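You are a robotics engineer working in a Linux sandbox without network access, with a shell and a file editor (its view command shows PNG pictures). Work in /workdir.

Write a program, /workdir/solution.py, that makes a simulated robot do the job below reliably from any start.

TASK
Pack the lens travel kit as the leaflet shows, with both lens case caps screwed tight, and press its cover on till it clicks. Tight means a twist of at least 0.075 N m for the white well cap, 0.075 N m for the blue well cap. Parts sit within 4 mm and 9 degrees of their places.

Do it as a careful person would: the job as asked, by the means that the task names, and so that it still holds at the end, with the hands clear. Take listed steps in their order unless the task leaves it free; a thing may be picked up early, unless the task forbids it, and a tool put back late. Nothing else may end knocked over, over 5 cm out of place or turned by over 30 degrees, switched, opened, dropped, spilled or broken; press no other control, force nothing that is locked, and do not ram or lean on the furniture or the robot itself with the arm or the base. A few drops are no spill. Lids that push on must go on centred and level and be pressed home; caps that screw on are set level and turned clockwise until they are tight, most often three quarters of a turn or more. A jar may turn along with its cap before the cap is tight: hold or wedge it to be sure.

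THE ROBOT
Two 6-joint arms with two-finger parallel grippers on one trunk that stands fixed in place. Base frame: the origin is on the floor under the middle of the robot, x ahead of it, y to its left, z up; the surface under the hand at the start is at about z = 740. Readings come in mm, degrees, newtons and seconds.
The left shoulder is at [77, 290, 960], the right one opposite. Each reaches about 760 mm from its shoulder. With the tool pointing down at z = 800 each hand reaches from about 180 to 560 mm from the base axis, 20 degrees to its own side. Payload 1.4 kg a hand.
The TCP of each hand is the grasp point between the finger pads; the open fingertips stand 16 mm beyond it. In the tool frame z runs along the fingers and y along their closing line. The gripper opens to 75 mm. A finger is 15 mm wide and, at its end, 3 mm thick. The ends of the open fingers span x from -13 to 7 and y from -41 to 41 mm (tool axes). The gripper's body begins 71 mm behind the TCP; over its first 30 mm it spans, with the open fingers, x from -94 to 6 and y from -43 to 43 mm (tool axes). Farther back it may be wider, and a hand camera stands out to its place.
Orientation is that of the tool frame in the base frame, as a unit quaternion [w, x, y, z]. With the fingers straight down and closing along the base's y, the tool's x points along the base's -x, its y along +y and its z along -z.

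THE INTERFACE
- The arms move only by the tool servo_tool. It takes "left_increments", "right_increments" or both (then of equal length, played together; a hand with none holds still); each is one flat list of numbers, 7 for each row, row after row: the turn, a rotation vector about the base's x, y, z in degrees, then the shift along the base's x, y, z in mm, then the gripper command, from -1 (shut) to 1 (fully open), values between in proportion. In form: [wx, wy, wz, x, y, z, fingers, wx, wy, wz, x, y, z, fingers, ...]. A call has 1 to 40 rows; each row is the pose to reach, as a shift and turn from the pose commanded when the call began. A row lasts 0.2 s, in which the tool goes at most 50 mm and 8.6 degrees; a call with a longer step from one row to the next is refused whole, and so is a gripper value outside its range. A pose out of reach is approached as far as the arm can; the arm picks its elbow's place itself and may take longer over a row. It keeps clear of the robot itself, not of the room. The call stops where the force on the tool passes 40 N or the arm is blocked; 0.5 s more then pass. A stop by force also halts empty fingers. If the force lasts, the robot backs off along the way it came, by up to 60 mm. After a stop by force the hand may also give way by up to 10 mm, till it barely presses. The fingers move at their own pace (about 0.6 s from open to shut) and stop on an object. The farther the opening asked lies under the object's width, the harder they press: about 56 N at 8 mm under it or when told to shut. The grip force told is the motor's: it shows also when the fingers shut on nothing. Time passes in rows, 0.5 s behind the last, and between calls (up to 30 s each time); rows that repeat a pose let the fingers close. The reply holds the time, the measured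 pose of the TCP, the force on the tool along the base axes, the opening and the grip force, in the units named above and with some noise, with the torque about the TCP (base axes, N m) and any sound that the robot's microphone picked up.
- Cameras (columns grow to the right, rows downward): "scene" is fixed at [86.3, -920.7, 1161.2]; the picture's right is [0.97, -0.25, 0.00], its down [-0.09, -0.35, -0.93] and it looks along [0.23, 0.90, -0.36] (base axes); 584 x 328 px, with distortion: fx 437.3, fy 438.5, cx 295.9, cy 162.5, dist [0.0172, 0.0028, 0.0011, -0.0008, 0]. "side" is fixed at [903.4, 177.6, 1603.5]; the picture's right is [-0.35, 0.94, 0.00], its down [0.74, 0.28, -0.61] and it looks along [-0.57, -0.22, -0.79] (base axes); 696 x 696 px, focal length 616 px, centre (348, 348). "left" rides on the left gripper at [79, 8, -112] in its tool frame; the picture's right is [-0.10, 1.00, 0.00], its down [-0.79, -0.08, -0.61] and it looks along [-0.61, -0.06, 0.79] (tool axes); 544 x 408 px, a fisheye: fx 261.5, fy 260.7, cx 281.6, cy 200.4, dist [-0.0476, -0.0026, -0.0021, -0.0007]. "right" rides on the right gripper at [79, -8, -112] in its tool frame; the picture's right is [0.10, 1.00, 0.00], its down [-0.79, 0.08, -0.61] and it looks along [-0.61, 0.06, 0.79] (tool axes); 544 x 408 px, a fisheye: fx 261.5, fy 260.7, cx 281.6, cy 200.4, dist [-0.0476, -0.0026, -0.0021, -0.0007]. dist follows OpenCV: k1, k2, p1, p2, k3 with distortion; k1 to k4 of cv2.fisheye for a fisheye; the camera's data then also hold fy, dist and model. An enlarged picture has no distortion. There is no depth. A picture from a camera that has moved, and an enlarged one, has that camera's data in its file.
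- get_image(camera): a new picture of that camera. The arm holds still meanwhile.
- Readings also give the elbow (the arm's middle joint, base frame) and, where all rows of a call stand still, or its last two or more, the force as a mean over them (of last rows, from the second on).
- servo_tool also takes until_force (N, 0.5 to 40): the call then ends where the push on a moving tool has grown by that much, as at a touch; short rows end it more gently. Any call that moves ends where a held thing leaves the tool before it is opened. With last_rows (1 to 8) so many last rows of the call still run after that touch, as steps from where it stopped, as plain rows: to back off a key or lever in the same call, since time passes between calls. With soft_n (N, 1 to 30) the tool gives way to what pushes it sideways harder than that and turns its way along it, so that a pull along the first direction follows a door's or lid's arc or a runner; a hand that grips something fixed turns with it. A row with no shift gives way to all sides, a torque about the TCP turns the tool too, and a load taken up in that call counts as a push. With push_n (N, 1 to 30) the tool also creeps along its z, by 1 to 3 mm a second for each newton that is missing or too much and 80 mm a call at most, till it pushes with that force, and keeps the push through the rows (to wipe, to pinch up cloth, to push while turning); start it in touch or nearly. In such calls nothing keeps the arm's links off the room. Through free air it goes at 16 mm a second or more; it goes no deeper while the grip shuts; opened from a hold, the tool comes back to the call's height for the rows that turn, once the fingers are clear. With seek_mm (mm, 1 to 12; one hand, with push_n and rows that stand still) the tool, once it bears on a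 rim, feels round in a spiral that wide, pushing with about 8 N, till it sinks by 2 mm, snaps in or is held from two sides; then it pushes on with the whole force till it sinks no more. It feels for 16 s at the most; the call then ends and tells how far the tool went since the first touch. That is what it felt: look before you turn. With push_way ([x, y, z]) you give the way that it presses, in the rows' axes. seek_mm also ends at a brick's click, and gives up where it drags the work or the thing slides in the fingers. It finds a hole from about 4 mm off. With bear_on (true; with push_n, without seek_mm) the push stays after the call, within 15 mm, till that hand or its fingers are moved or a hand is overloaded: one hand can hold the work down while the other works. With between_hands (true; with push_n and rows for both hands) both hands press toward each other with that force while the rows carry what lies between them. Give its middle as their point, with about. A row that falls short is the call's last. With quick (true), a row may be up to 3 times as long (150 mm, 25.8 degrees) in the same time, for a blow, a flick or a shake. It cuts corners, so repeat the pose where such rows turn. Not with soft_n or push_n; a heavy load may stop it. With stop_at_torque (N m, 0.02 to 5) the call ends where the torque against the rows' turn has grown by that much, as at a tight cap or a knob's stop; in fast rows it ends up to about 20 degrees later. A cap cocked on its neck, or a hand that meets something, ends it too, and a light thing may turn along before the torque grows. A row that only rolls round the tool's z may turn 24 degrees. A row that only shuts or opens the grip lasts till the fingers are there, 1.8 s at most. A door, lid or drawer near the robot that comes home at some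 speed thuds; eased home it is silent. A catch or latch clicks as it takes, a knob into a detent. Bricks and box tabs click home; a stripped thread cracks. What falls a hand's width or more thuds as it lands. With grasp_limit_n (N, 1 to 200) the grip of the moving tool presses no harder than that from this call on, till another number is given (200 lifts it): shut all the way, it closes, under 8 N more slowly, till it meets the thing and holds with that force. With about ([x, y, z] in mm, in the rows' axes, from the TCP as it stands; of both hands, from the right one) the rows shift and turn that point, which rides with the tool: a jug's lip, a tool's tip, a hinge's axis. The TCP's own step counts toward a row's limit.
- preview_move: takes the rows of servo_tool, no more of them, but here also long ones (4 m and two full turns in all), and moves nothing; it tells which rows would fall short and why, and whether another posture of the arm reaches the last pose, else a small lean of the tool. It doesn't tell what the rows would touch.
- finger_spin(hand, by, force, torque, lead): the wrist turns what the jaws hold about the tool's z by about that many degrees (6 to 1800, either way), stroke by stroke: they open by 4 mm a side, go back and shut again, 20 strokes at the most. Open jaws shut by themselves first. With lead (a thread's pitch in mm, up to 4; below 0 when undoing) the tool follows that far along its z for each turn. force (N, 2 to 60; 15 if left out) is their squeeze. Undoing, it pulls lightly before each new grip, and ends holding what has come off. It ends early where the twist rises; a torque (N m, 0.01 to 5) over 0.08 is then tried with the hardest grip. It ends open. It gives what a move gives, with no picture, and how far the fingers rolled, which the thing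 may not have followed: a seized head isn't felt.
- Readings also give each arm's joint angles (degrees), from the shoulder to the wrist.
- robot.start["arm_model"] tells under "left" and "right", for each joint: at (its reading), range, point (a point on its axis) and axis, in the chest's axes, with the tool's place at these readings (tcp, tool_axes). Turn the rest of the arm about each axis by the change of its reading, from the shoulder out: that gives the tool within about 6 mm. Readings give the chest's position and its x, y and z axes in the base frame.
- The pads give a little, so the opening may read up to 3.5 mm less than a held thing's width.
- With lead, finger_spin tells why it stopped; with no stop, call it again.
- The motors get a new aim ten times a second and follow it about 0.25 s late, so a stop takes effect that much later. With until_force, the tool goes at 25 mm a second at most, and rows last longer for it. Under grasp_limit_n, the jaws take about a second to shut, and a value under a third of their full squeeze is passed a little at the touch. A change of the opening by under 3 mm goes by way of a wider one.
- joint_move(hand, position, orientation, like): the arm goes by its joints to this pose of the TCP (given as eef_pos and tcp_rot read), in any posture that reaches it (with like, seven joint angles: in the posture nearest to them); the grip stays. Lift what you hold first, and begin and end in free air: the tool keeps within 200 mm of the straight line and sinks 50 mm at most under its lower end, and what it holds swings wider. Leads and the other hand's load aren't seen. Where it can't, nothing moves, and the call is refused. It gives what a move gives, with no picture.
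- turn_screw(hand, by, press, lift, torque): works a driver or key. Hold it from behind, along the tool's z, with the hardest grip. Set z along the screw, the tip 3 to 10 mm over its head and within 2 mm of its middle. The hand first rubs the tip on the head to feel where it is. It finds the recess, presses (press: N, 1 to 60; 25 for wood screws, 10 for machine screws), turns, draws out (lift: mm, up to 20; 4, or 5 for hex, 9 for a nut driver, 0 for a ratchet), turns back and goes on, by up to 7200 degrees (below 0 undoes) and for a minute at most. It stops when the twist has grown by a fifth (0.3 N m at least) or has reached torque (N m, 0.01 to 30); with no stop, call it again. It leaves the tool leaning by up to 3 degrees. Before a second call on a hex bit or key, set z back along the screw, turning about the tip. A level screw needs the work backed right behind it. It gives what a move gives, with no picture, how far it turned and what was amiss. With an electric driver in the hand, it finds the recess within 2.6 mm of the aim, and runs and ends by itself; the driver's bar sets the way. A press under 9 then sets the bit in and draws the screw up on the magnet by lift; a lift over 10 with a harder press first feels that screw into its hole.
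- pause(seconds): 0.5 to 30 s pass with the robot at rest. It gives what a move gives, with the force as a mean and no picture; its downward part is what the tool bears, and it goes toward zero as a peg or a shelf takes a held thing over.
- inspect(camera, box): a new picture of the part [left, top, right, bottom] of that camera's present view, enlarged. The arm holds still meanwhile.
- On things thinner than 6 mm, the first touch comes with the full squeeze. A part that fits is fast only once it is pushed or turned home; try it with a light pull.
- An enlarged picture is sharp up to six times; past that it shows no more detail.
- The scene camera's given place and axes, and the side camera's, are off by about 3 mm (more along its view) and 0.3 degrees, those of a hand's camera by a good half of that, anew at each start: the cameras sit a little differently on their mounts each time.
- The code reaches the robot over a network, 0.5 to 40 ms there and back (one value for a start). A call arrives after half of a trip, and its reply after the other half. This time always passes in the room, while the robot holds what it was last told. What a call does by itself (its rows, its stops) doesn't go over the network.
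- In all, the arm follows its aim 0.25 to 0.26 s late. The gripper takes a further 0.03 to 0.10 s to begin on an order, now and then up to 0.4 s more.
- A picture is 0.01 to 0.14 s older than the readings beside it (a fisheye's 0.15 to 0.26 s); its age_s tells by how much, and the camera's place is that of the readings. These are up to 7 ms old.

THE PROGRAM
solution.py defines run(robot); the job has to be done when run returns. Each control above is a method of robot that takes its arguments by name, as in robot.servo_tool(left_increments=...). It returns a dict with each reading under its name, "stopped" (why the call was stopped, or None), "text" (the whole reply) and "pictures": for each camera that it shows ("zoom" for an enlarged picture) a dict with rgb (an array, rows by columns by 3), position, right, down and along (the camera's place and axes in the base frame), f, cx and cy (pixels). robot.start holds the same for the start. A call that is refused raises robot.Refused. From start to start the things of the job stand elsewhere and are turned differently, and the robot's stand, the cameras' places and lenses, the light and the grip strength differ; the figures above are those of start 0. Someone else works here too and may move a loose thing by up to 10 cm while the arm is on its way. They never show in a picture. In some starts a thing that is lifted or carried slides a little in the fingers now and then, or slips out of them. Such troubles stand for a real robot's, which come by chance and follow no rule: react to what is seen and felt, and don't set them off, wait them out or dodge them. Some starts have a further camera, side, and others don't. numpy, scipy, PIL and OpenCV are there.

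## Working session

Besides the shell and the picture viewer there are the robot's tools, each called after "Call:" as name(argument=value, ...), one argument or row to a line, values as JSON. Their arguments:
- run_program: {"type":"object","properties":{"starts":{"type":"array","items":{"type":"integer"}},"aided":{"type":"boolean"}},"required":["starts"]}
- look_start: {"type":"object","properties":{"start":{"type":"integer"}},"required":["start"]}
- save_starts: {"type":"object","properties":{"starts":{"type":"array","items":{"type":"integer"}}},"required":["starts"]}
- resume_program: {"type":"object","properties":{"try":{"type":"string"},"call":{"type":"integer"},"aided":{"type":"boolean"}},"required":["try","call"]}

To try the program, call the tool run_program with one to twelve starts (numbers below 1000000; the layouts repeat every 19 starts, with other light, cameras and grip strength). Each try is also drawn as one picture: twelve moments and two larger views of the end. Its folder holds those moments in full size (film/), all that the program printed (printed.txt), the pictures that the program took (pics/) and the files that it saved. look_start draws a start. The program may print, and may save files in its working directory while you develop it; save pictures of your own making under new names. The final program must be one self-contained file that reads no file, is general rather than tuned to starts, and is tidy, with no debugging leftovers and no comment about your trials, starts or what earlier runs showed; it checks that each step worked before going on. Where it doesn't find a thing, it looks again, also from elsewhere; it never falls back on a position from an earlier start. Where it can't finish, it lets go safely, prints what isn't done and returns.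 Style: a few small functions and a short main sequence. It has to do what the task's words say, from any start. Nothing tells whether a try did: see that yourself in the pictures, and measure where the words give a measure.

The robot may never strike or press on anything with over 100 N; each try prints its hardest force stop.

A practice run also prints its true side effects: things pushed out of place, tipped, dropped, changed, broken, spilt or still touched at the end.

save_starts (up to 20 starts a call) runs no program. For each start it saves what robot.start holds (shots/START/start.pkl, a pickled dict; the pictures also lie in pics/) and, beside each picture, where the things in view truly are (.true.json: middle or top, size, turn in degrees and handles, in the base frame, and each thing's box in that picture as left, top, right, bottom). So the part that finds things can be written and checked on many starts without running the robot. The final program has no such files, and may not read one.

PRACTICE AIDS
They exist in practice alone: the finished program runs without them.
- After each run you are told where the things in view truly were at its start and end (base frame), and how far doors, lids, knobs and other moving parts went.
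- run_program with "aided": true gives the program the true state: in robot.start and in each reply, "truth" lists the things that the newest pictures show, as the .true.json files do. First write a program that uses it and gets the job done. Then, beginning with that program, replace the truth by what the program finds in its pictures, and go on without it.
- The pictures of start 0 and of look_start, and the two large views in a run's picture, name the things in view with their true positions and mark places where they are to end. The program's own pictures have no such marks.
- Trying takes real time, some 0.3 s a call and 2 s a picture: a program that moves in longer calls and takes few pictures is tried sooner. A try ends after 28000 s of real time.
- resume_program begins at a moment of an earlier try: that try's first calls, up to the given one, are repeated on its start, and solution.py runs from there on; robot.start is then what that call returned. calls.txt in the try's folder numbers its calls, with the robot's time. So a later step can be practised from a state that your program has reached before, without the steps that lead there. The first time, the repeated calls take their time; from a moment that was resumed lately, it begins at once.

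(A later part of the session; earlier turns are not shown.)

```bash
cd /workdir && cat build.sh && wc -l src/*.py && cat src/p1_geom.py src/p2_models.py
```

```text
#!/bin/bash
# build.sh files... -> development build; build.sh -> final
cd /workdir
if [ -n "$1" ]; then cat src/p[0-9]_*.py "$@" > solution.py; else cat src/p[0-9]_*.py | grep -v '#D$' > solution.py; fi
python3 -m py_compile solution.py
  121 src/p1_geom.py
  122 src/p2_models.py
  249 src/p3_vision.py
  206 src/p4_hand.py
  136 src/p5_bench.py
  107 src/p6_plan.py
  176 src/p7_skills.py
   40 src/p8_main.py
 1157 total
"""Packs the lens travel kit. Lengths are in mm, angles in degrees, poses are 4 x 4 matrices."""
import collections
import itertools
import math
import time

import cv2
import numpy as np
from scipy.spatial.transform import Rotation


class Trouble(Exception):
    """A step did not work out."""


# ---------------------------------------------------------------- geometry

def pose(R=np.eye(3), t=(0, 0, 0)):
    T = np.eye(4)
    T[:3, :3], T[:3, 3] = R, t
    return T


def shift(x=0, y=0, z=0):
    return pose(t=(x, y, z))


def turn(x=0, y=0, z=0):
    return pose(cv2.Rodrigues(np.radians([float(x), float(y), float(z)]))[0])


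def inv(T):
    return pose(T[:3, :3].T, -T[:3, :3].T @ T[:3, 3])


def rotvec(T):
    return np.degrees(Rotation.from_matrix(T[:3, :3]).as_rotvec())


def apply(T, points):
    return np.asarray(points, float) @ T[:3, :3].T + T[:3, 3]


def norm(v):
    return np.linalg.norm(v, axis=-1)


def unit(v):
    return v / (norm(v)[..., None] + 1e-12)


def change(A, B):
    """The turn and the shift, along the outer axes, that lead from pose A to pose B."""
    return np.r_[rotvec(B @ inv(A)), B[:3, 3] - A[:3, 3]]


def changed(T, d):
    return pose((turn(*d[:3]) @ T)[:3, :3], T[:3, 3] + d[3:])


def bearing(v):
    return math.degrees(math.atan2(v[1], v[0]))


def heading(T):
    return bearing(T[:, 0])


def lean(T):
    return math.degrees(math.acos(np.clip(T[2, 2], -1, 1)))


def ramp(x, zero, one):
    return np.clip((x - zero) / (one - zero), 0, 1)


# ---------------------------------------------------------------- the arms

UPPER_ARM, FOREARM, FOREARM_BEND, WRIST, TOOL = 264.0, 252.24, 13.76, 73.8, np.array([44, 0, 166.5])
JOINT_LOW, JOINT_HIGH = np.array([-120, -40, 19, -86, -80, -117]), np.array([120, 110, 150, 86, 80, 117])
DOWN = turn(y=180)


def forward(base, q):
    """The tool's pose at joint angles q, for an arm whose first axis passes through base."""
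    a = np.radians([q[1], q[1] + q[2] - FOREARM_BEND, q[1] + q[2] + q[3]])
    links = np.array([UPPER_ARM, FOREARM, WRIST])
    wrist = shift(*base) @ turn(z=q[0]) @ shift(20 + links @ np.sin(a), 0, links @ np.cos(a))
    return wrist @ turn(y=q[1] + q[2] + q[3]) @ turn(x=q[4]) @ turn(z=q[5]) @ shift(*TOOL)


def joints(base, T):
    """The joint angles for tool pose T; the elbow comes out straight if T is too far."""
    w = T[:3, 3] - T[:3, :3] @ TOOL - base
    swing = math.degrees(math.atan2(w[1], w[0]))
    S = turn(z=-swing) @ T
    pitch = math.atan2(S[0, 2], S[2, 2]) % (2 * math.pi)
    r, z = math.hypot(w[0], w[1]) - 20 - WRIST * math.sin(pitch), w[2] - WRIST * math.cos(pitch)
    bend = math.acos(np.clip((r * r + z * z - UPPER_ARM ** 2 - FOREARM ** 2) / (2 * UPPER_ARM * FOREARM), -1, 1))
    shoulder = math.atan2(r, z) - math.atan2(FOREARM * math.sin(bend), UPPER_ARM + FOREARM * math.cos(bend))
    elbow = bend + math.radians(FOREARM_BEND)
    side, roll = -math.asin(np.clip(S[1, 2], -1, 1)), math.atan2(S[1, 0], S[1, 1])
    return np.r_[swing, np.degrees([shoulder, elbow, pitch - shoulder - elbow, side, roll])]


def leeway(q):
    return min((q - JOINT_LOW).min(), (JOINT_HIGH - q).min())


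def true_pose(base, q, play, errors):
    """The tool's pose at the readings q, given the errors of the joints, the stand and the mount, and the sag."""
    upper, fore, wrist, side = np.sin(np.radians([q[1], q[1] + q[2] - FOREARM_BEND, q[1] + q[2] + q[3], q[4]]))
    loads = np.array([-play, wrist + 1.6 * fore + 2.4 * upper, wrist + 1.6 * fore, wrist, -0.73 * side])
    arm = forward((0, 0, 0), q + errors[:6] + np.r_[loads * errors[18:], 0])
    return shift(*base + errors[9:12]) @ turn(*errors[6:9]) @ arm @ turn(*errors[12:15]) @ shift(*errors[15:18])


ERROR_MEAN = np.r_[np.zeros(7), -0.8, np.zeros(10), 0.11, 0.13, -0.09, 0.6, 1]
ERROR_SPREAD = np.r_[0.4, 0.4, 1, 2.5, 2.5, 1.5, 0.3, 0.4, 0.3, 8, 5, 3, 0.2, 0.2, 1, 2, 1.5, 2.5, 0.02, 0.04, 0.08, 0.2, 0.2]


# ---------------------------------------------------------------- what the things look like

def lathe(*rings, x=0, y=0):
    """Corners of a round solid through rings of (radius, height)."""
    angles = np.linspace(0, 2 * np.pi, 48, endpoint=False)
    return np.array([[x + r * math.cos(a), y + r * math.sin(a), z] for r, z in rings for a in angles])


def block(*levels, x=0, y=0, bevel=0):
    """Corners of a square solid through levels of (width, depth, height)."""
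    return np.unique([[x + i * (w / 2 - b), y + j * (d / 2 - bevel + b), z]
                      for w, d, z in levels for i in (-1, 1) for j in (-1, 1) for b in (0, bevel)], axis=0)


def sunk(solids, depth):
    """What shows of painted solids that stand in a hole."""
    return [(np.maximum(corners, [-np.inf, -np.inf, depth]), paint) for corners, paint in solids
            if corners[:, 2].max() > depth]


TABLE, TRAY, PLATE = 740, 744, 764
KIT_SIZE = np.array([216, 156, 24])
HUES = {'red': 0, 'orange': 22, 'brown': 25, 'yellow': 48, 'green': 130, 'teal': 180, 'blue': 218, 'violet': 265,
        'purple': 275, 'pink': 342}
PAINTS = ['none', 'clear', 'dark', 'white', *HUES]
RINGS = [(-78, 48, 18.2), (-33, 48, 18.2), (12, 48, 18.2), (52, 48, 15.2), (86, 52, 11.1), (86, 16, 10.1)]
COLUMN = [(18, 38, 12), (4, 29, 8), (-16, 29, 8), (-36, 29, 8), (-56, 29, 8), (-66, 30, 6)]
FIELDS = [(x, *field) for x in (-78, -30) for field in COLUMN] + [(42, 16, 51, 6), (30, -10, 37, 13)]
KIT_PRINT = ([(lathe((r, 0), x=x, y=y), 'dark') for x, y, r in RINGS]
             + [(block((w, d, 0), x=x, y=y), 'dark') for x, y, w, d in FIELDS])
FINGER = [(16, -7, 2.5), (1, -22, 4.9), (-14, -37, 8.2), (-29, -53, 14.8), (-54, -97, 24)]


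def finger_solids(gap):
    """The fingers in the tool's frame, from cuts of (z, back edge, thickness)."""
    return [np.array([[x, side * (gap / 2 + y), z] for z, back, thick in cuts for x in (back, 6) for y in (0, thick)])
            for cuts in zip(FINGER, FINGER[1:]) for side in (-1, 1)]


GRIPPER = [block((100, 86, -54), (100, 86, -101), x=-44), block((60, 60, -101), (60, 60, -240), x=-44),
           block((30, 44, -106), (30, 44, -136), x=87), block((100, 24, -110), (100, 24, -128), x=35)]


def blister(paint):
    return [(block((18, 5.5, 0), (28, 7, 6), (28, 7, 42), (26, 7, 45), (21, 5.5, 46), bevel=0.6), paint)]


def bottle(paint, radius=14, label=16, shoulder=44, neck=9.7):
    return [(lathe((radius - 1.5, 0), (radius, 1.5), (radius, label)), 'clear'),
            (lathe((radius, label), (radius, shoulder - 2)), paint),
            (lathe((radius, shoulder - 2), (radius, shoulder), (neck, shoulder + 4)), 'clear'),
            (lathe((neck, shoulder + 4), (neck, shoulder + 24), (neck - 1.3, shoulder + 26)), paint)]


def cap(paint):
    return [(lathe((16.15, 0), (16.15, 10), (15.1, 11)), paint)]


CASE = [(block((78.2, 32.4, 7.3)), 'white'), (lathe((12.8, 7.3), (12.8, 17.8), x=-23), 'clear'),
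        (lathe((12.8, 7.3), (12.8, 17.8), x=23), 'blue')]
MIRROR = [(block((44, 4, 0), (50, 5, 4), (50, 5, 63), (48, 4, 64), bevel=0.4), 'blue')]
WIPES = [(block((36, 12, 0), (36, 12, 57), bevel=0.4), 'brown')]
TUBE = [(lathe((6, 0), (7, 1.5), (7, 50)), 'clear'), (lathe((7, 50), (7, 65), (6, 66)), 'pink')]
WAND = [(lathe((5, 0), (6, 1.5), (6, 38), (3.2, 46)), 'red'), (lathe((2.3, 46), (2.3, 51)), 'clear'),
        (lathe((2.3, 51), (5.1, 57)), 'clear')]
HANDLE = [(block((55, 15, 73), (55, 15, 86.4), (50.4, 10.4, 88.7), bevel=2.2), 'teal')]
SHELL = [(block((212, 152, 0), (212, 152, 73)), 'clear')]


class Part:
    """A thing to pack: its looks, where it is gripped and where it goes. Its frame stands at its foot.

    core is a point that shows its paint from all sides; seat is its place, from the middle of the kit's top;
    grips are (x, height of the fingertips, width, directions of the tool's x); turns are those it may sit in.
    """

    def __init__(self, name, solids, paint, core, size, seat, grips, turns=(0,), racked=False):
        self.name, self.solids, self.paint, self.core, self.size = name, solids, paint, np.array(core), np.array(size)
        self.seat, self.grips, self.turns, self.racked = shift(*seat), grips, turns, racked
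        self.showing, self.pose, self.packed = sunk(solids, 12 * racked), None, False

    def hulls(self, T):
        return [apply(T, corners) for corners, _ in self.showing + SHELL * (self.solids is HANDLE)]


ROUND, FLAT, EDGE, CORNERS = range(0, 360, 15), (0, 180), (90, 270), (60, 75, 105, 120, 240, 255, 285, 300)


def leaflet_parts():
    """The parts in the leaflet's order."""
    parts = [Part('lens case', CASE, 'blue', (23, 0, 14), (79, 33, 18), (52, -48, -5),
                  [(-23, 9, 26, ROUND), (23, 9, 26, ROUND)])]
    for paint, x in (('white', 29), ('blue', 75)):
        parts.append(Part(paint + ' cap', cap(paint), paint, (0, 0, 10), (32.5, 32.5, 11), (x, -48, 4),
                          [(0, 2.5, 32.5, ROUND)], ROUND))
    for (paint, x), y in itertools.product((('blue', -78), ('purple', -30)), (4, -16, -36, -56)):
        parts.append(Part(paint + ' blister', blister(paint), paint, (0, 0, 43), (28, 7, 46), (x, y, -18),
                          [(0, 29, 7, FLAT), (0, 27, 28, EDGE)], racked=True))
    parts += [Part('mirror', MIRROR, 'blue', (0, 0, 63), (50, 5, 64), (42, 16, -18),
                   [(0, 45, 5, FLAT), (0, 45, 50, EDGE)], racked=True),
              Part('wipes', WIPES, 'brown', (0, 0, 54), (36, 12, 57), (30, -10, -18),
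                   [(0, 39, 12, FLAT), (0, 39, 36, EDGE), (0, 39, 37, CORNERS)], FLAT),
              Part('tweezers tube', TUBE, 'pink', (0, 0, 59), (14, 14, 66), (86, 52, -18),
                   [(0, 48, 14, ROUND)], ROUND, racked=True),
              Part('wand', WAND, 'red', (0, 0, 28), (12, 12, 57), (86, 16, -18),
                   [(0, 23, 12, ROUND)], ROUND, racked=True)]
    for name, paint, x in (('solution', 'violet', -78), ('saline', 'green', -33), ('cleaner', 'orange', 12)):
        parts.append(Part(name + ' bottle', bottle(paint), paint, (0, 0, 61), (28, 28, 70), (x, 48, -18),
                          [(0, 51, 19.5, ROUND)], ROUND))
    parts.append(Part('drops bottle', bottle('yellow', 11, 6, 34, 6.6), 'yellow', (0, 0, 52), (22, 22, 60),
                      (52, 48, -18), [(0, 41, 13.2, ROUND)], ROUND))
    parts.append(Part('cover', HANDLE, 'teal', (0, 0, 82), (212, 152, 73), (0, 0, -10),
                      [(0, 75.5, 15, FLAT), (0, 75.5, 55, EDGE)], FLAT))
    return parts


def spare_parts():
    """The things that stay in their rack."""
    return [Part('green blister', blister('green'), 'green', (0, 0, 43), (28, 7, 46), (0, 0, 0), [], racked=True)
            for _ in range(2)]
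```

```bash
cd /workdir && cat src/p3_vision.py src/p4_hand.py
```

```text
# ---------------------------------------------------------------- seeing

class View:
    """An undistorted picture from a hand's camera, with the arm's readings at that time."""

    def __init__(self, hand, picture):
        self.hand, self.q, self.play, self.gap = hand, hand.q, hand.play, hand.gap
        self.raw, self.f = picture['rgb'], picture['f']
        self.centre = np.array([picture['cx'], picture['cy']]) - 0.5
        self.refresh()

    def refresh(self):
        """Takes over the hand's newest calibration and white balance."""
        self.tool = self.hand.pose_at(self.q, self.play)
        self.pose = self.tool @ self.hand.camera
        self.rgb = cv2.GaussianBlur(np.float32(self.raw / self.hand.white), (0, 0), 0.8)
        self.hide([])

    def project(self, points):
        c = apply(inv(self.pose), points)
        return np.float32(np.clip(c[..., :2] / np.maximum(c[..., 2:], 1), -9, 9) * self.f + self.centre)

    def rays(self, pixels):
        flat = (pixels - self.centre) / self.f
        return flat @ self.pose[:3, :2].T + self.pose[:3, 2]

    def draw(self, image, points, value):
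        cv2.fillConvexPoly(image, np.int32(cv2.convexHull(self.project(points)) * 8), value, shift=3)

    def hide(self, solids):
        """Marks where the fingers and these solids may be in the way."""
        self.free = np.ones(self.rgb.shape[:2], np.uint8)
        for points in [apply(self.tool, s) for s in finger_solids(self.gap)] + solids:
            if apply(inv(self.pose), points)[:, 2].min() > 5:
                self.draw(self.free, points, 0)
        self.free = cv2.erode(self.free, None, iterations=1 + int(self.f / 150), borderValue=0)


def sample(image, pixels, mode=cv2.INTER_LINEAR):
    flat = np.float32(pixels).reshape(len(pixels), -1, 2)
    values = cv2.remap(image, flat, None, mode, borderMode=cv2.BORDER_REPLICATE)
    return values.reshape(pixels.shape[:-1] + image.shape[2:])


def likeness(rgb, paint):
    """How well colours match a paint, from 0 to 1, and how much of its hue they hold."""
    hue, saturation, value = cv2.split(cv2.cvtColor(rgb, cv2.COLOR_RGB2HSV))
    off = abs((hue - HUES[paint] + 180) % 360 - 180)
    chroma = saturation * value
    return ramp(off, 22, 11) * ramp(saturation, 0.17, 0.33) * ramp(chroma, 0.02, 0.05), chroma * ramp(off, 50, 0)


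def outline(view, solids, T):
    """Points of the thing at pose T where one paint visibly ends, their normals in the picture, and that paint."""
    labels = np.zeros(view.free.shape, np.uint8)
    points, normals, owners = [], [], []
    for corners, paint in solids:
        view.draw(labels, apply(T, corners), PAINTS.index(paint))
        pixels = view.project(apply(T, corners))
        hull = cv2.convexHull(pixels, returnPoints=False)[:, 0]
        loop = np.r_[hull, hull[0]]
        sides = np.diff(pixels[loop], axis=0)
        run = np.r_[0, np.cumsum(norm(sides) + 1e-6)]
        count = int(np.clip(run[-1] / 3, 8, 120))
        along = (np.arange(count) + 0.5) * run[-1] / count
        points.append(np.array([np.interp(along, run, c) for c in corners[loop].T]).T)
        normals.append(unit(sides[np.searchsorted(run, along) - 1, ::-1]) * [1, -1])
        owners.append(np.full(count, PAINTS.index(paint)))
    points, normals, owners = map(np.concatenate, (points, normals, owners))
    pixels = view.project(apply(T, points))
    inner, outer = (sample(labels, pixels + d * normals, cv2.INTER_NEAREST) for d in (-1.2, 2))
    keep = (inner == owners) & (outer != inner) & (sample(view.free, pixels, cv2.INTER_NEAREST) > 0)
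    normals[outer > inner] *= -1
    return points[keep], normals[keep], np.maximum(inner, outer)[keep]


def edge_strength(view, pixels, normals, step, paint):
    """How strongly the paint ends at these pixels, going along the normals."""
    def colour(d):
        return sample(view.rgb, pixels + d * normals)
    if paint not in HUES:
        rise = colour(step).min(-1) - colour(-step).min(-1)
        return {'dark': rise, 'white': -rise, 'clear': abs(rise)}[paint]
    drop = likeness(colour(-step), paint)[1] - likeness(colour(step), paint)[1]
    return drop * likeness(colour(-step - 1.5), paint)[0] * (1 - likeness(colour(step + 3), paint)[0])


def trace(view, solids, T, reach):
    """Finds the edges within reach of the outline. Each gives a plane through the camera that its point lies on.

    Returns rows of: the point, the plane's normal and offset, a pixel's size there, and whether there is an edge.
    """
    points, normals, paints = outline(view, solids, T)
    rows = [np.zeros((0, 9))]
    for paint in set(paints):
        X, n = points[paints == paint], normals[paints == paint]
        pixels = view.project(apply(T, X))
        size = np.maximum(apply(inv(view.pose) @ T, X)[:, 2], 30) / view.f
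        half = np.maximum(reach / size, 2.5)[:, None, None]
        line = np.linspace(-1, 1, 25)
        strength = edge_strength(view, pixels[:, None] + half * line[:, None] * n[:, None], n[:, None],
                                 np.maximum(half / 12, 0.9), PAINTS[paint])
        best = np.clip((strength * (1 - 0.4 * line ** 2)).argmax(1), 1, 23)
        a, b, c = (strength[np.arange(len(X)), best + k] for k in (-1, 0, 1))
        peak = line[best] + np.clip((c - a) / np.maximum(4 * b - 2 * a - 2 * c, 1e-9), -1, 1) / 12
        edge = pixels + (peak * half.ravel())[:, None] * n
        plane = unit(np.cross(view.rays(edge), view.rays(edge + n[:, ::-1] * [1, -1])))
        found = b > max(0.012, (0.12 if PAINTS[paint] in HUES else 0.25) * np.percentile(b, 80))
        rows.append(np.c_[X, plane, plane @ view.pose[:3, 3], size, found])
    return np.vstack(rows)


Fit = collections.namedtuple('Fit', 'pose support count covariance')


def fit(views, solids, guess, spread, reach=5):
    """Moves a thing from its guessed pose, known to within spread, till its outline lies on the pictures' edges."""
    T, bias = guess, 0
    prior = np.diag(1 / np.r_[spread, 0.3] ** 2)
    for span in np.geomspace(reach, 0.7, 7):
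        rows = np.vstack([trace(view, solids, T, span) for view in views])
        X, plane, offset, size = np.split(rows[rows[:, 8] > 0, :8], [3, 6, 7], axis=1)
        if len(X) < 12:
            return Fit(guess, 0, 0, np.eye(6) * 1e4)
        noise = np.hypot(0.3 * size[:, 0], 0.06)
        for _ in range(4):
            P = apply(T, X)
            miss = (offset - bias * size)[:, 0] - (P * plane).sum(1)
            scale = noise * max(1, 2 * np.median(abs(miss) / noise))
            weight = min(1, 30 * len(views) / len(X)) / (scale + miss ** 2 / scale / 2) ** 2
            J = np.c_[np.radians(np.cross(P - T[:3, 3], plane)), plane, size]
            H = J.T * weight @ J + prior
            step = np.linalg.solve(H, J.T @ (weight * miss) + prior @ np.r_[change(T, guess), -bias])
            T, bias = changed(T, step[:6]), bias + step[6]
    count = int((abs(miss) < 3 * noise + 0.2).sum())
    return Fit(T, count / len(rows), count, np.linalg.inv(H)[:6, :6])


def match_kit(view, guess, reach, yaws, scales=(1,)):
    """The best match, and its score, of the kit's print within reach of the guess."""
    def grid(margin):
        x, y = np.meshgrid(np.arange(-101 - margin, 102 + margin, 2), np.arange(-71 - margin, 72 + margin, 2))
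        return np.dstack([x, y, 0 * x])

    def detail(image):
        return cv2.GaussianBlur(image, (0, 0), 1.2) - cv2.GaussianBlur(image, (0, 0), 5)

    pattern = np.ones((72, 102), np.float32)
    for corners, _ in KIT_PRINT:
        cv2.fillConvexPoly(pattern, cv2.convexHull(np.int32((corners[:, :2] + [101, 71]) * 4)), 0, shift=3)
    pattern, grey, field, matches = detail(pattern), view.rgb.min(-1), grid(reach), []
    for yaw, scale in itertools.product(yaws, scales):
        T = shift(*(scale - 1) * (guess - view.pose)[:3, 3]) @ guess @ turn(z=yaw)
        scores = cv2.matchTemplate(detail(sample(grey, view.project(apply(T, field)))), pattern, cv2.TM_CCOEFF_NORMED)
        _, score, _, (i, j) = cv2.minMaxLoc(scores)
        matches.append(Find(score, T @ shift(2 * i - reach, 2 * j - reach)))
    return surest(matches)


def paint_share(views, part, T):
    """The share of the part's painted faces, at pose T, that show that paint in these pictures."""
    matches = []
    for view in views:
        mask = np.zeros_like(view.free)
        for corners, paint in part.showing:
            view.draw(mask, apply(T, corners), int(paint == part.paint))
        colours = view.rgb[cv2.erode(mask, None) & view.free > 0]
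        if len(colours) and part.paint in HUES:
            matches.append(likeness(colours[None], part.paint)[0].mean())
        elif len(colours):
            grey, light = colours.min(1), np.percentile(colours, 80)
            lettered = ramp((grey < 0.6 * light).mean(), 0, 0.02)
            matches.append(lettered * ((grey > 0.5 * light) & (grey > 0.85 * colours.max(1))).mean())
    return np.mean(matches) if matches else 0


def ground_share(views, part, T):
    """The share of the ground about a part at pose T that is grey, or dark where it has to be a rack."""
    ring = apply(T, lathe((part.size[0] / 2 + 10, 12 * part.racked)))
    colours = np.vstack([sample(view.rgb, view.project(ring)) for view in views])
    light = colours.max(1)
    return np.mean((np.ptp(colours, axis=1) < 0.04 + 0.12 * light) & (light < (0.55 if part.racked else 9)))


def paint_spots(views, paint, height, middle, reach):
    """The places at this height, within reach of middle, where the pictures agree on a small patch of a paint."""
    x, y = np.meshgrid(*(np.arange(m - r, m + r, 2.5) for m, r in zip(middle, reach)))
    field, votes, voters = np.dstack([x, y, 0 * x + height]), 0, 0.3
    for view in views:
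        pixels = view.project(field)
        if paint in HUES:
            seen = sample(likeness(view.rgb, paint)[0], pixels)
            patch = cv2.GaussianBlur(seen, (0, 0), 2) - cv2.GaussianBlur(seen, (0, 0), 12)
        else:
            seen = cv2.medianBlur(sample(np.log(view.rgb.min(-1) + 0.02), pixels), 5)
            patch = cv2.morphologyEx(seen, cv2.MORPH_TOPHAT, np.ones((17, 17)))
            patch = cv2.GaussianBlur(ramp(patch, 0.05, 0.25), (0, 0), 3)
            patch -= cv2.GaussianBlur(patch, (0, 0), 8)
        weight = sample(view.free, pixels, cv2.INTER_NEAREST) * ramp(norm(field - view.pose[:3, 3]), 650, 300)
        votes, voters = votes + weight * patch, voters + weight
    score = votes / voters
    peaks = (score == cv2.dilate(score, np.ones((11, 11)))) & (score > 0.07)
    return field[peaks][np.argsort(-score[peaks])]


def views_of(views, point, count=4):
    """The nearest of the pictures that show this point."""
    showing = [view for view in views if sample(view.free, view.project([point]), cv2.INTER_NEAREST)[0]]
    return sorted(showing, key=lambda view: norm(view.pose[:3, 3] - point))[:count]


Find = collections.namedtuple('Find', 'score pose')


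def surest(finds):
    return max(finds, key=lambda find: find.score)


def stand(views, part, guess, reach=6):
    """Fits a part that rests on the table, a tray or a rack near the guess."""
    seen = fit(views, part.showing, guess, [0.3, 0.3, 0.01 if part.turns is ROUND else 15, reach, reach, 2], reach)
    return Find(seen.support, seen.pose)


def rate(views, part, T):
    """How well each picture by itself bears out the part's outline, paint and ground at about pose T."""
    fits = [fit([view], part.showing, T, [0.3, 0.3, 1, 1, 1, 0.5], 3) for view in views]
    support = sum(seen.count for seen in fits) / (10 + sum(seen.count / max(seen.support, 0.1) for seen in fits))
    paint = ramp(paint_share(views, part, T), 0.05, 0.25 if part.racked else 0.55)
    return Find(support * paint * ramp(ground_share(views, part, T), 0.15, 0.4), T)


def search(views, part, middle=(515, -30), reach=(350, 600)):
    """All the places where these pictures show such a part, the surest first."""
    level = TRAY + 2 if part.racked else (TABLE + TRAY) / 2
    yaws = (-90,) if part.turns is ROUND or part.racked else range(0, 360 // len(part.turns), 20)
    length, width, _ = np.ptp([corners for corners, paint in part.solids if paint == part.paint][0], axis=0)
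    slides = [x for x in range(-21, 22, 7) if abs(x) < (length - width) / 2 + 2]
    finds = []
    for spot in paint_spots(views, part.paint, level + part.core[2], middle, reach)[:14]:
        near = views_of(views, spot)
        guesses = [shift(*spot) @ turn(z=yaw) @ shift(*[x, 0, 0] - part.core) for yaw in yaws for x in slides]
        guesses.sort(key=lambda T: -sum(trace(view, part.showing, T, 4)[:, 8].sum() for view in near))
        best = surest(stand(near, part, T) for T in guesses[:4])
        if best.score > 0.2:
            finds.append(rate(near, part, stand(near, part, best.pose).pose))
    return sorted(finds, key=lambda find: -find.score)


# ---------------------------------------------------------------- moving

CRUISE = 905


class Hand:
    """One arm with its gripper and camera. Its poses are true ones, as far as the arm's errors are known."""

    def __init__(self, robot, side):
        self.robot, self.side, self.sign = robot, side, 1 if side == 'left' else -1
        self.base = np.array([60.0, 300 * self.sign, 960])
        self.errors, self.white = ERROR_MEAN, np.full(3, 170.0)
        self.q, self.play, self.heard = np.zeros(6), 0, ''
        self.note(robot.start)
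        self.command, self.opening = self.reading, 75
        self.lens = robot.start['pictures'][side]
        self.mount, self.mount_error = inv(self.reading) @ camera_pose(self.lens), np.eye(4)

    def note(self, reply):
        w, x, y, z = reply[self.side + '_tcp_rot']
        self.reading = pose(Rotation.from_quat([x, y, z, w]).as_matrix(), reply[self.side + '_eef_pos'])
        q = joints(self.base, self.reading)
        self.play = np.clip(self.play + (q[0] - self.q[0]) / 0.15, -1, 1)
        self.q, self.gap, self.reply, self.still = q, reply[self.side + '_finger_gap'], reply, False
        self.heard += reply.get('heard') or ''

    def pose_at(self, q, play):
        return true_pose(self.base, q, play, self.errors)

    @property
    def pose(self):
        return self.pose_at(self.q, self.play)

    @property
    def camera(self):
        return self.mount_error @ self.mount

    def reading_for(self, T):
        reading = T
        for _ in range(3):
            q = joints(self.base, reading)
            reading = T @ inv(self.pose_at(q, self.play)) @ forward(self.base, q)
        return reading

    def leeway(self, T):
        """By how many degrees the joints stay within their limits at pose T."""
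        rough = leeway(joints(self.base, T))
        return rough if rough < -8 or rough > 30 else leeway(joints(self.base, self.reading_for(T)))

    def eased(self, T):
        """T, with the tool leaning outwards as far as the arm needs to reach it."""
        swing = math.radians(joints(self.base, T)[0])
        leaning = (changed(T, [a * math.sin(swing), -a * math.cos(swing), 0, 0, 0, 0]) for a in range(0, 80, 2))
        return next((U for U in leaning if self.leeway(U) > 0), T)

    def send(self, commands, **options):
        """Plays these commanded poses; tells why the arm stopped, if it did."""
        for i in range(0, len(commands), 40):
            rows = [[*change(self.command, T), self.opening / 37.5 - 1] for T in commands[i:i + 40]]
            self.note(self.robot.servo_tool(**{self.side + '_increments': np.ravel(rows).tolist()}, **options))
            if self.reply['stopped'] or 'out of reach' in self.reply['text']:
                self.command = self.reading
                return self.reply['stopped'] or 'out of reach'
            self.command = commands[i:i + 40][-1]
        return None

    def path(self, commands, step):
        """Rows that lead straight through these commanded poses, as far as the arm's reach and its wrist allow."""
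        rows = []
        for A, B in zip([self.command] + commands, commands):
            qa, qb = joints(self.base, A), joints(self.base, B)
            d = abs(qb - qa)
            turning = np.hypot(d[0] + d[5], abs((qb - qa)[1:4].sum()) + d[4])
            count = math.ceil(max(norm(change(A, B)[3:]) / step, turning / 8.3, 1e-6))
            for t in np.arange(1, count + 1) / count:
                T = pose(forward(self.base, qa + t * (qb - qa))[:3, :3], (A + t * (B - A))[:3, 3])
                drawn_in = (shift(*d * unit(self.base[:2] - T[:2, 3])) @ T for d in range(0, 100, 2))
                rows.append(next((U for U in drawn_in if leeway(joints(self.base, U)) > -0.5), T))
        return rows

    def move(self, *poses, step=35):
        why = self.send(self.path([self.reading_for(self.eased(T)) for T in poses], step))
        if why:
            raise Trouble(f'the {self.side} arm was stopped: {why}')

    def fly(self, T, height=CRUISE):
        """Goes up and across, to above T."""
        self.move(*(shift(z=max(0, height - end[2, 3])) @ end for end in (self.pose, T)), step=40)

    def settle(self, T):
        """Comes down to T and makes up for the joints' friction."""
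        aim = shift(z=-2.5) @ T
        for _ in range(4):
            self.move(aim, aim, step=10)
            miss = (T - self.pose)[:3, 3]
            print('     settle', miss)  #D
            if norm(miss) < 1.9:
                return
            if norm(miss) > 7:
                raise Trouble(f'something is in the way of the {self.side} hand')
            aim = shift(*0.6 * miss) @ aim

    def grip(self, opening):
        self.opening = min(opening, 75)
        self.send([self.command] * 2)

    def look(self, points=None):
        """A picture of the room about these points, or a wide one."""
        box = [110, 40, 454, 70]
        if points is not None:
            c = apply(inv(self.pose @ self.camera), points).reshape(-1, 3)
            flat = np.clip(c[:, :2] / np.maximum(c[:, 2:], 1), -1.6, 1.6)
            middle, half = (flat.min(0) + flat.max(0)) / 2, np.clip(np.ptp(flat, axis=0).max() / 2, 0.18, 1.1)
            (left, top), (right, bottom) = fisheye(self.lens, middle + [[-half, 0], [half, 0]])
            row, left = int(np.clip((top + bottom) / 2, 10, 398)), int(np.clip(left, 0, 500))
            box = [left, row - 10, int(np.clip(right, left + 40, 544)), row + 10]
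        for _ in range(4):
            time.sleep(0 if self.still else 0.5)
            picture = self.robot.inspect(camera=self.side, box=box)['pictures']['zoom']
            before, self.reading = self.reading, camera_pose(picture) @ inv(self.mount)
            self.still = norm((self.reading - before)[:3, 3]) < 1.5
            if self.still:
                break
        self.q = joints(self.base, self.reading)
        return View(self, picture)

    def sight_fingers(self, views):
        """Learns how the camera sits on the gripper, from pictures that show the open fingers."""
        for view in views:
            view.pose = self.mount
            view.free[:] = 0
            view.free[:int(view.project([6, 0, -22])[1])] = 1
        fingers = [(solid, 'dark') for solid in finger_solids(75)]
        self.mount_error = inv(fit(views, fingers, np.eye(4), [0.01, 0.01, 0.01, 1.5, 1.5, 2]).pose)


def camera_pose(picture):
    axes = np.array([picture['right'], picture['down'], picture['along']]).T
    return pose(Rotation.from_matrix(axes).as_matrix(), picture['position'])


def fisheye(lens, flat):
    """The pixels that a fisheye lens gives to points on the plane at unit depth."""
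    angle = np.arctan(norm(flat))[:, None]
    bent = angle * (1 + angle ** [2, 4, 6, 8] @ np.array(lens['dist']))[:, None]
    return unit(flat) * bent * [lens['f'], lens['fy']] + [lens['cx'], lens['cy']]


class Kit:
    """The kit's base. Each sight of it tells where it is and refines the arms' errors, by a Kalman filter."""

    def __init__(self, hands, T):
        self.hands = hands
        self.state = np.r_[ERROR_MEAN, ERROR_MEAN, T[:2, 3], heading(T)]
        self.covariance = np.diag(np.r_[ERROR_SPREAD, ERROR_SPREAD, 50, 50, 20] ** 2)

    @staticmethod
    def pose_of(state):
        return shift(state[-3], state[-2], PLATE) @ turn(z=state[-1])

    @property
    def pose(self):
        return self.pose_of(self.state)

    def corners(self):
        return apply(self.pose, block((215, 155, 0)))

    def sight(self, view):
        """The kit's pose as this picture shows it, or None."""
        seen = fit([view], KIT_PRINT, self.pose, [3, 3, 3, 20, 20, 20], reach=3)
        if seen.support < 0.7:
            guess = match_kit(view, self.pose, 40, (-6, -3, 0, 3, 6), (0.94, 1, 1.06))[1]
            seen = max(seen, fit([view], KIT_PRINT, guess, [5, 5, 5, 30, 30, 30]), key=lambda f: f.count)
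        if seen.support < 0.6 or seen.count < 120:
            return None
        self.update(view, seen)
        before = view.pose
        view.pose = self.pose @ inv(seen.pose) @ before
        view.tool = view.pose @ inv(view.hand.camera)
        return seen

    def whiteness(self, view):
        """The colour of the white top in a picture that has sighted the kit."""
        spots = apply(self.pose, [[x, y, 0] for x in (-98, -54, -5, 70, 98) for y in (-26, -6, 28, 68)])
        return np.percentile(sample(view.raw, view.project(spots)), 70, axis=0)

    def update(self, view, seen):
        hand, in_tool = view.hand, inv(view.tool) @ seen.pose
        first = 23 * self.hands.index(hand)

        def miss(state):
            return change(self.pose_of(state), true_pose(hand.base, view.q, view.play, state[first:first + 23]) @ in_tool)

        now = miss(self.state)
        H = np.zeros((6, len(self.state)))
        for i in [*range(first, first + 23), -3, -2, -1]:
            H[:, i] = (now - miss(self.state + 0.01 * np.eye(len(self.state))[i])) / 0.01
        noise = seen.covariance + np.diag(np.repeat([0.08, 0.4], 3) ** 2 + (0.02 * now) ** 2)
        if now @ np.linalg.solve(H @ self.covariance @ H.T + noise, now) > 25:
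            self.covariance[-3:, -3:] += np.diag(now[[3, 4, 2]] ** 2 + 1) * 10
        gain = self.covariance @ H.T @ np.linalg.inv(H @ self.covariance @ H.T + noise)
        self.state, self.covariance = self.state + gain @ now, self.covariance - gain @ H @ self.covariance
        for hand, errors in zip(self.hands, self.state[:46].reshape(2, 23)):
            hand.errors = errors
```

```bash
cd /workdir && cat src/p5_bench.py src/p6_plan.py
```

```text
# ---------------------------------------------------------------- the bench

# Places to look from: x, y, z, and the tool's roll, outward lean and turn.
STATIONS = {'right': [(450, -50, 950, 10, 28, 20), (450, -250, 950, 0, 25, -10), (560, -380, 950, 0, 38, 10),
                      (450, -480, 950, -10, 25, 40), (270, -480, 950, 0, 0, -20), (270, -280, 950, 0, 5, 25),
                      (290, -70, 950, 0, 0, -20)],
            'left': [(420, 80, 950, -10, 25, -20), (520, 260, 950, 0, 30, 10), (440, 400, 950, 10, 20, -35),
                     (300, 400, 950, 0, 0, -20), (290, 140, 950, 0, 0, 25)]}
FIRST_STATIONS = [(420, -20, 950, 10, 25, 20), (350, 0, 960, 0, 15, 0), (450, 0, 970, 0, 35, 0)]
KIT_STATIONS = [(-90, 60, 900, 0, 0, -40), (-20, 20, 900, -12, 30, -80), (-30, 0, 885, 12, 20, 30),
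                (-40, 20, 885, 0, 10, 85)]
SIDESTEPS = [(0, 0, 0, 0, 0, 0), (-30, -50, -30, 0, 0, 30), (50, 30, -20, 0, 5, -30)]


def station(hand, x, y, z, roll, outward, spin):
    return shift(x, y, z) @ turn(z=bearing([x, y, z] - hand.base)) @ turn(roll, -outward) @ turn(z=spin) @ DOWN


class Bench:
    """The two hands, and what they have seen on the table."""

    def __init__(self, robot):
        self.hands = [Hand(robot, 'right'), Hand(robot, 'left')]
        self.parts, self.spares = leaflet_parts(), spare_parts()
        self.kit, self.tray, self.working, self.rounds = None, None, self.hands[1], 0

    def use(self, hand):
        """Makes room for a hand: the one that worked last goes aside, to where its camera overlooks the kit."""
        idle, self.working = self.working, hand
        if idle is not hand:
            x, y = self.kit.pose[:2, 3] if self.kit else (430, 30)
            place = np.array([300, y + 330 * idle.sign, CRUISE])
            spin = np.clip(bearing([x, y, 0] - place) - bearing(place - idle.base), -75, 75)
            idle.fly(station(idle, *place, 0, 0, spin) @ turn(y=-35))

    def visit(self, hand, stations):
        self.use(hand)
        for place in stations:
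            hand.fly(station(hand, *place), 885)
            yield hand.look()

    def find_kit(self):
        for view in self.visit(self.hands[0], FIRST_STATIONS):
            score, T = match_kit(view, shift(430, 30, PLATE), 200, range(0, 360, 5))
            if score > 0.4:
                self.kit = Kit(self.hands, T)
                return
        raise Trouble("the kit's base is not in sight")

    def calibrate(self, hand):
        """Learns the errors of an arm and its camera by looking at the kit from several sides."""
        x, y = self.kit.pose[:2, 3]
        stations = [(x + dx, y + dy * hand.sign, *rest) for dx, dy, *rest in KIT_STATIONS]
        wide, close = zip(*((view, hand.look(self.kit.corners())) for view in self.visit(hand, stations)))
        hand.sight_fingers(wide)
        for view in close:
            view.refresh()
            if self.kit.sight(view):
                hand.white = self.kit.whiteness(view)

    def look_round(self):
        """Looks over the table, each time from other places. Each loose part gets the surest place that is vacant."""
        sidestep, finds = SIDESTEPS[self.rounds % len(SIDESTEPS)], {}
        self.rounds += 1
        hands = self.working, self.other_hand(self.working)
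        views = [view for hand in hands for view in self.visit(hand, np.add(STATIONS[hand.side], sidestep))]
        earlier = {part: part.pose for part in self.parts + self.spares if not part.packed}
        for part in earlier:
            part.pose, part.showing = None, sunk(part.solids, 12 * part.racked)
        for part in sorted(earlier, key=lambda part: -part.size.max()):
            if part.name not in finds:
                finds[part.name] = search(views, part)
                print('  find', part.name, *['%.2f %s' % (s, T[:3, 3].round()) for s, T in finds[part.name][:6] if s > 0.2])  #D
            places = [T for score, T in finds[part.name] if score > 0.35]
            places += [T for other, T in earlier.items() if other.name == part.name and T is not None]
            part.pose = next((T for T in places if self.vacant(part, T)), None)

    def find(self, part):
        for _ in SIDESTEPS:
            if part.pose is None:
                self.look_round()
        if part.pose is None:
            raise Trouble(f'the {part.name} is not in sight')
        return part.pose

    def survey(self):
        """Finds the kit, the arms' errors and the parts. The tool rack tells where its tray is."""
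        self.find_kit()
        for hand in self.hands:
            self.calibrate(hand)
        mirror, tube = (self.find(part)[:2, 3] for part in self.parts if part.solids is MIRROR or part.solids is TUBE)
        self.tray = shift(*tube) @ turn(z=bearing(mirror - tube) - 90) @ shift(-40, 13)
        if any(part.pose is None for part in self.parts):
            self.look_round()

    def others(self, part):
        return [other for other in self.parts + self.spares if other is not part and other.pose is not None]

    def vacant(self, part, T):
        taken = [(other.pose, other.size + 30 * (part.racked and other.racked)) for other in self.others(part)]
        taken.append((self.kit.pose, KIT_SIZE))
        return all(np.any(abs(apply(inv(U) @ T, part.core)[:2]) > size[:2] / 2 + 4) for U, size in taken)

    def other_hand(self, hand):
        return self.hands[hand is self.hands[0]]

    def look_at(self, hand, part, T, screens=()):
        """A close picture of a part at about pose T."""
        corners = apply(T, np.vstack([corners for corners, _ in part.solids]))
        view = hand.look(corners[:, None] + block((20, 20, -10), (20, 20, 10)))
        nearer = [other for other in self.others(part)
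                  if norm((other.pose - view.pose)[:2, 3]) < norm((T - view.pose)[:2, 3]) and other.solids is not CASE]
        view.hide([hull for other in nearer for hull in other.hulls(other.pose)] + list(screens))
        return view

    def sight_kit(self, hand, screens=()):
        """Looks at the kit; gives what sets the hand's camera right by it, or None."""
        view = hand.look(self.kit.corners())
        view.hide([hull for other in self.others(None) for hull in other.hulls(other.pose)] + list(screens))
        seen = self.kit.sight(view)
        print('     kit', hand.side, seen and (round(seen.support, 2), seen.count), self.kit.state[-3:], change(hand.pose, view.tool))  #D
        for part in self.parts:
            if part.packed:
                part.pose = self.kit.pose @ part.seat
        return view.tool @ inv(hand.pose) if seen else None

    def obstacles(self, part):
        """The other parts, the tray's rim and rack, the leaflet that leans behind it, the kit and the table."""
        x, y = self.tray[:2, 3]
        walls = [(5, 240, 6, -158, 0), (5, 240, 6, 158, 0), (320, 5, 6, 0, -118), (320, 5, 6, 0, 118), (40, 220, 14, 40, 0)]
        hulls = [hull for other in self.others(part) for hull in other.hulls(other.pose)]
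        hulls += [apply(self.tray, block((w, d, TRAY + h), x=dx, y=dy)) for w, d, h, dx, dy in walls]
        hulls.append(np.array([[x + dx, y + dy, TABLE + h] for dy in (88, 560) for dx, h in ((165, 0), (340, 280))]))
        return hulls + [apply(self.kit.pose, block((*KIT_SIZE[:2], -3))), block((4000, 4000, TABLE - 2))]


# ---------------------------------------------------------------- choosing a grip

Grip = collections.namedtuple('Grip', 'hand tool width')
Plan = collections.namedtuple('Plan', 'cost grip stopover')
TILTS = range(-30, 80, 5)
UNSTEADY = {EDGE: 1, CORNERS: 5}


def tool_on_part(x, tips, azimuth, tilt):
    """The tool's pose on a part: pads on the upright line through x, the lowest fingertip corner at height tips."""
    bite = 6 if tilt < 70 else 2
    height = tips + bite * math.cos(math.radians(tilt)) + 6.5 * abs(math.sin(math.radians(tilt)))
    return shift(x, 0, height) @ turn(z=azimuth) @ turn(y=-tilt) @ DOWN @ shift(0.5, 0, bite - 16)


def turned(costs, angle):
    """The costs of the grips if the part stands turned by this angle."""
    return np.roll(costs, -angle // ROUND.step, axis=-1)


class Planner:
    """Weighs the grips on one part by how well the arms reach them and how clear they stay of other things."""

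    def __init__(self, bench, part):
        self.bench, self.part = bench, part
        around = np.r_[np.arange(0, 360, 7.5) + heading(bench.kit.pose), np.arange(0, 360, 90) + heading(bench.tray)]
        self.ways = np.array([[math.cos(a) * math.cos(b), math.sin(a) * math.cos(b), math.sin(b)]
                              for a in np.radians(around) for b in np.radians([0, 10, 20, 32, 45, 60, 75, 90])])
        self.extents = np.array([(hull @ self.ways.T).max(0) for hull in bench.obstacles(part)])

    def clearances(self, hulls):
        """How far these solids stay from each obstacle, if they come from above."""
        nearest = (np.array(hulls) @ self.ways.T).min(1)
        return (nearest[:, None] - self.extents).max(2).min(0)

    def cost(self, hand, T, gap):
        room = hand.leeway(T)
        if room < 0 or hand.leeway(shift(z=25) @ T) < 0:
            return np.inf
        clear = self.clearances(apply(T, finger_solids(gap) + GRIPPER))
        return 4 * math.exp(-room / 6) + 10 * np.exp(-clear / 2.5).sum()

    def costs(self, T, slack, turns=(0,)):
        """The cost of each grip, by hand, kind, tilt and azimuth, on the part at pose T in any of these turns."""
        table = np.full((2, len(self.part.grips), len(TILTS), len(ROUND)), np.inf)
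        for index in np.ndindex(table.shape):
            azimuths = self.part.grips[index[1]][3]
            if any((ROUND[index[3]] - angle) % 360 in azimuths for angle in turns):
                hand, tool, width = self.grip(index)
                table[index] = self.cost(hand, T @ tool, width + slack)
                table[index] += (TILTS[index[2]] / 35) ** 2 + UNSTEADY.get(azimuths, 0)
        return table

    def grip(self, index):
        x, tips, width, _ = self.part.grips[index[1]]
        return Grip(self.bench.hands[index[0]], tool_on_part(x, tips, ROUND[index[3]], TILTS[index[2]]), width)

    def cheapest(self, costs):
        return self.grip(np.unravel_index(costs.argmin(), costs.shape))

    def picks(self):
        return self.costs(self.part.pose, 12)

    def places(self):
        costs = self.costs(self.bench.kit.pose @ self.part.seat, 5)
        return np.min([turned(costs, angle) for angle in self.part.turns], axis=0)

    def stopovers(self):
        """Free places on the tray where the part can be set down and gripped anew."""
        room = lathe((norm(self.part.size[:2]) / 2, 0))
        spots = [self.bench.tray @ shift(x, y, TRAY) for x in (-105, -35, 110) for y in (-65, 0, 65)]
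        return [T for T in spots if not self.part.racked and self.clearances([apply(T, room)]).min() > 2]

    def plan(self):
        """The best grip that takes the part to its seat, or first to a stopover if that is much easier."""
        picks, places = self.picks(), self.places()
        plans = [Plan((picks + places).min(), self.cheapest(picks + places), None)]
        for spot in self.stopovers() if plans[0].cost > picks.min() + places.min() + 10 else []:
            costs = self.costs(spot, 12, ROUND)
            for angle in ROUND:
                there, on = picks + turned(costs, angle), turned(costs, angle) + places
                plans.append(Plan(there.min() + on.min() + 10, self.cheapest(there), spot @ turn(z=angle)))
        return min(plans, key=lambda plan: plan.cost)

    def best_seat(self, grip, held):
        """The seat, in the turn that the hand best brings the held part to."""
        return min((self.part.seat @ turn(z=angle) for angle in self.part.turns),
                   key=lambda seat: self.cost(grip.hand, self.bench.kit.pose @ seat @ inv(held), grip.width + 5))

    def opening(self, width, T):
        """The jaws' opening, at tool pose T, that leaves the most room to both the part and its neighbours."""
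        def crowding(slack):
            clear = self.clearances(apply(T, finger_solids(width + slack)))
            return np.exp(-np.r_[clear, slack / 2] / 2.5).sum()
        return width + min(range(6, 20, 2), key=crowding)


def share_out(bench, alike):
    """Of parts that are alike, gives each seat the one that is best brought there."""
    planners = [Planner(bench, part) for part in alike]
    picks, places = [(planner.picks(), planner.part.pose) for planner in planners], [p.places() for p in planners]
    best = min(itertools.permutations(picks),
               key=lambda order: sum(min((pick + place).min(), 1e3) for (pick, _), place in zip(order, places)))
    for part, (_, T) in zip(alike, best):
        part.pose = T
```

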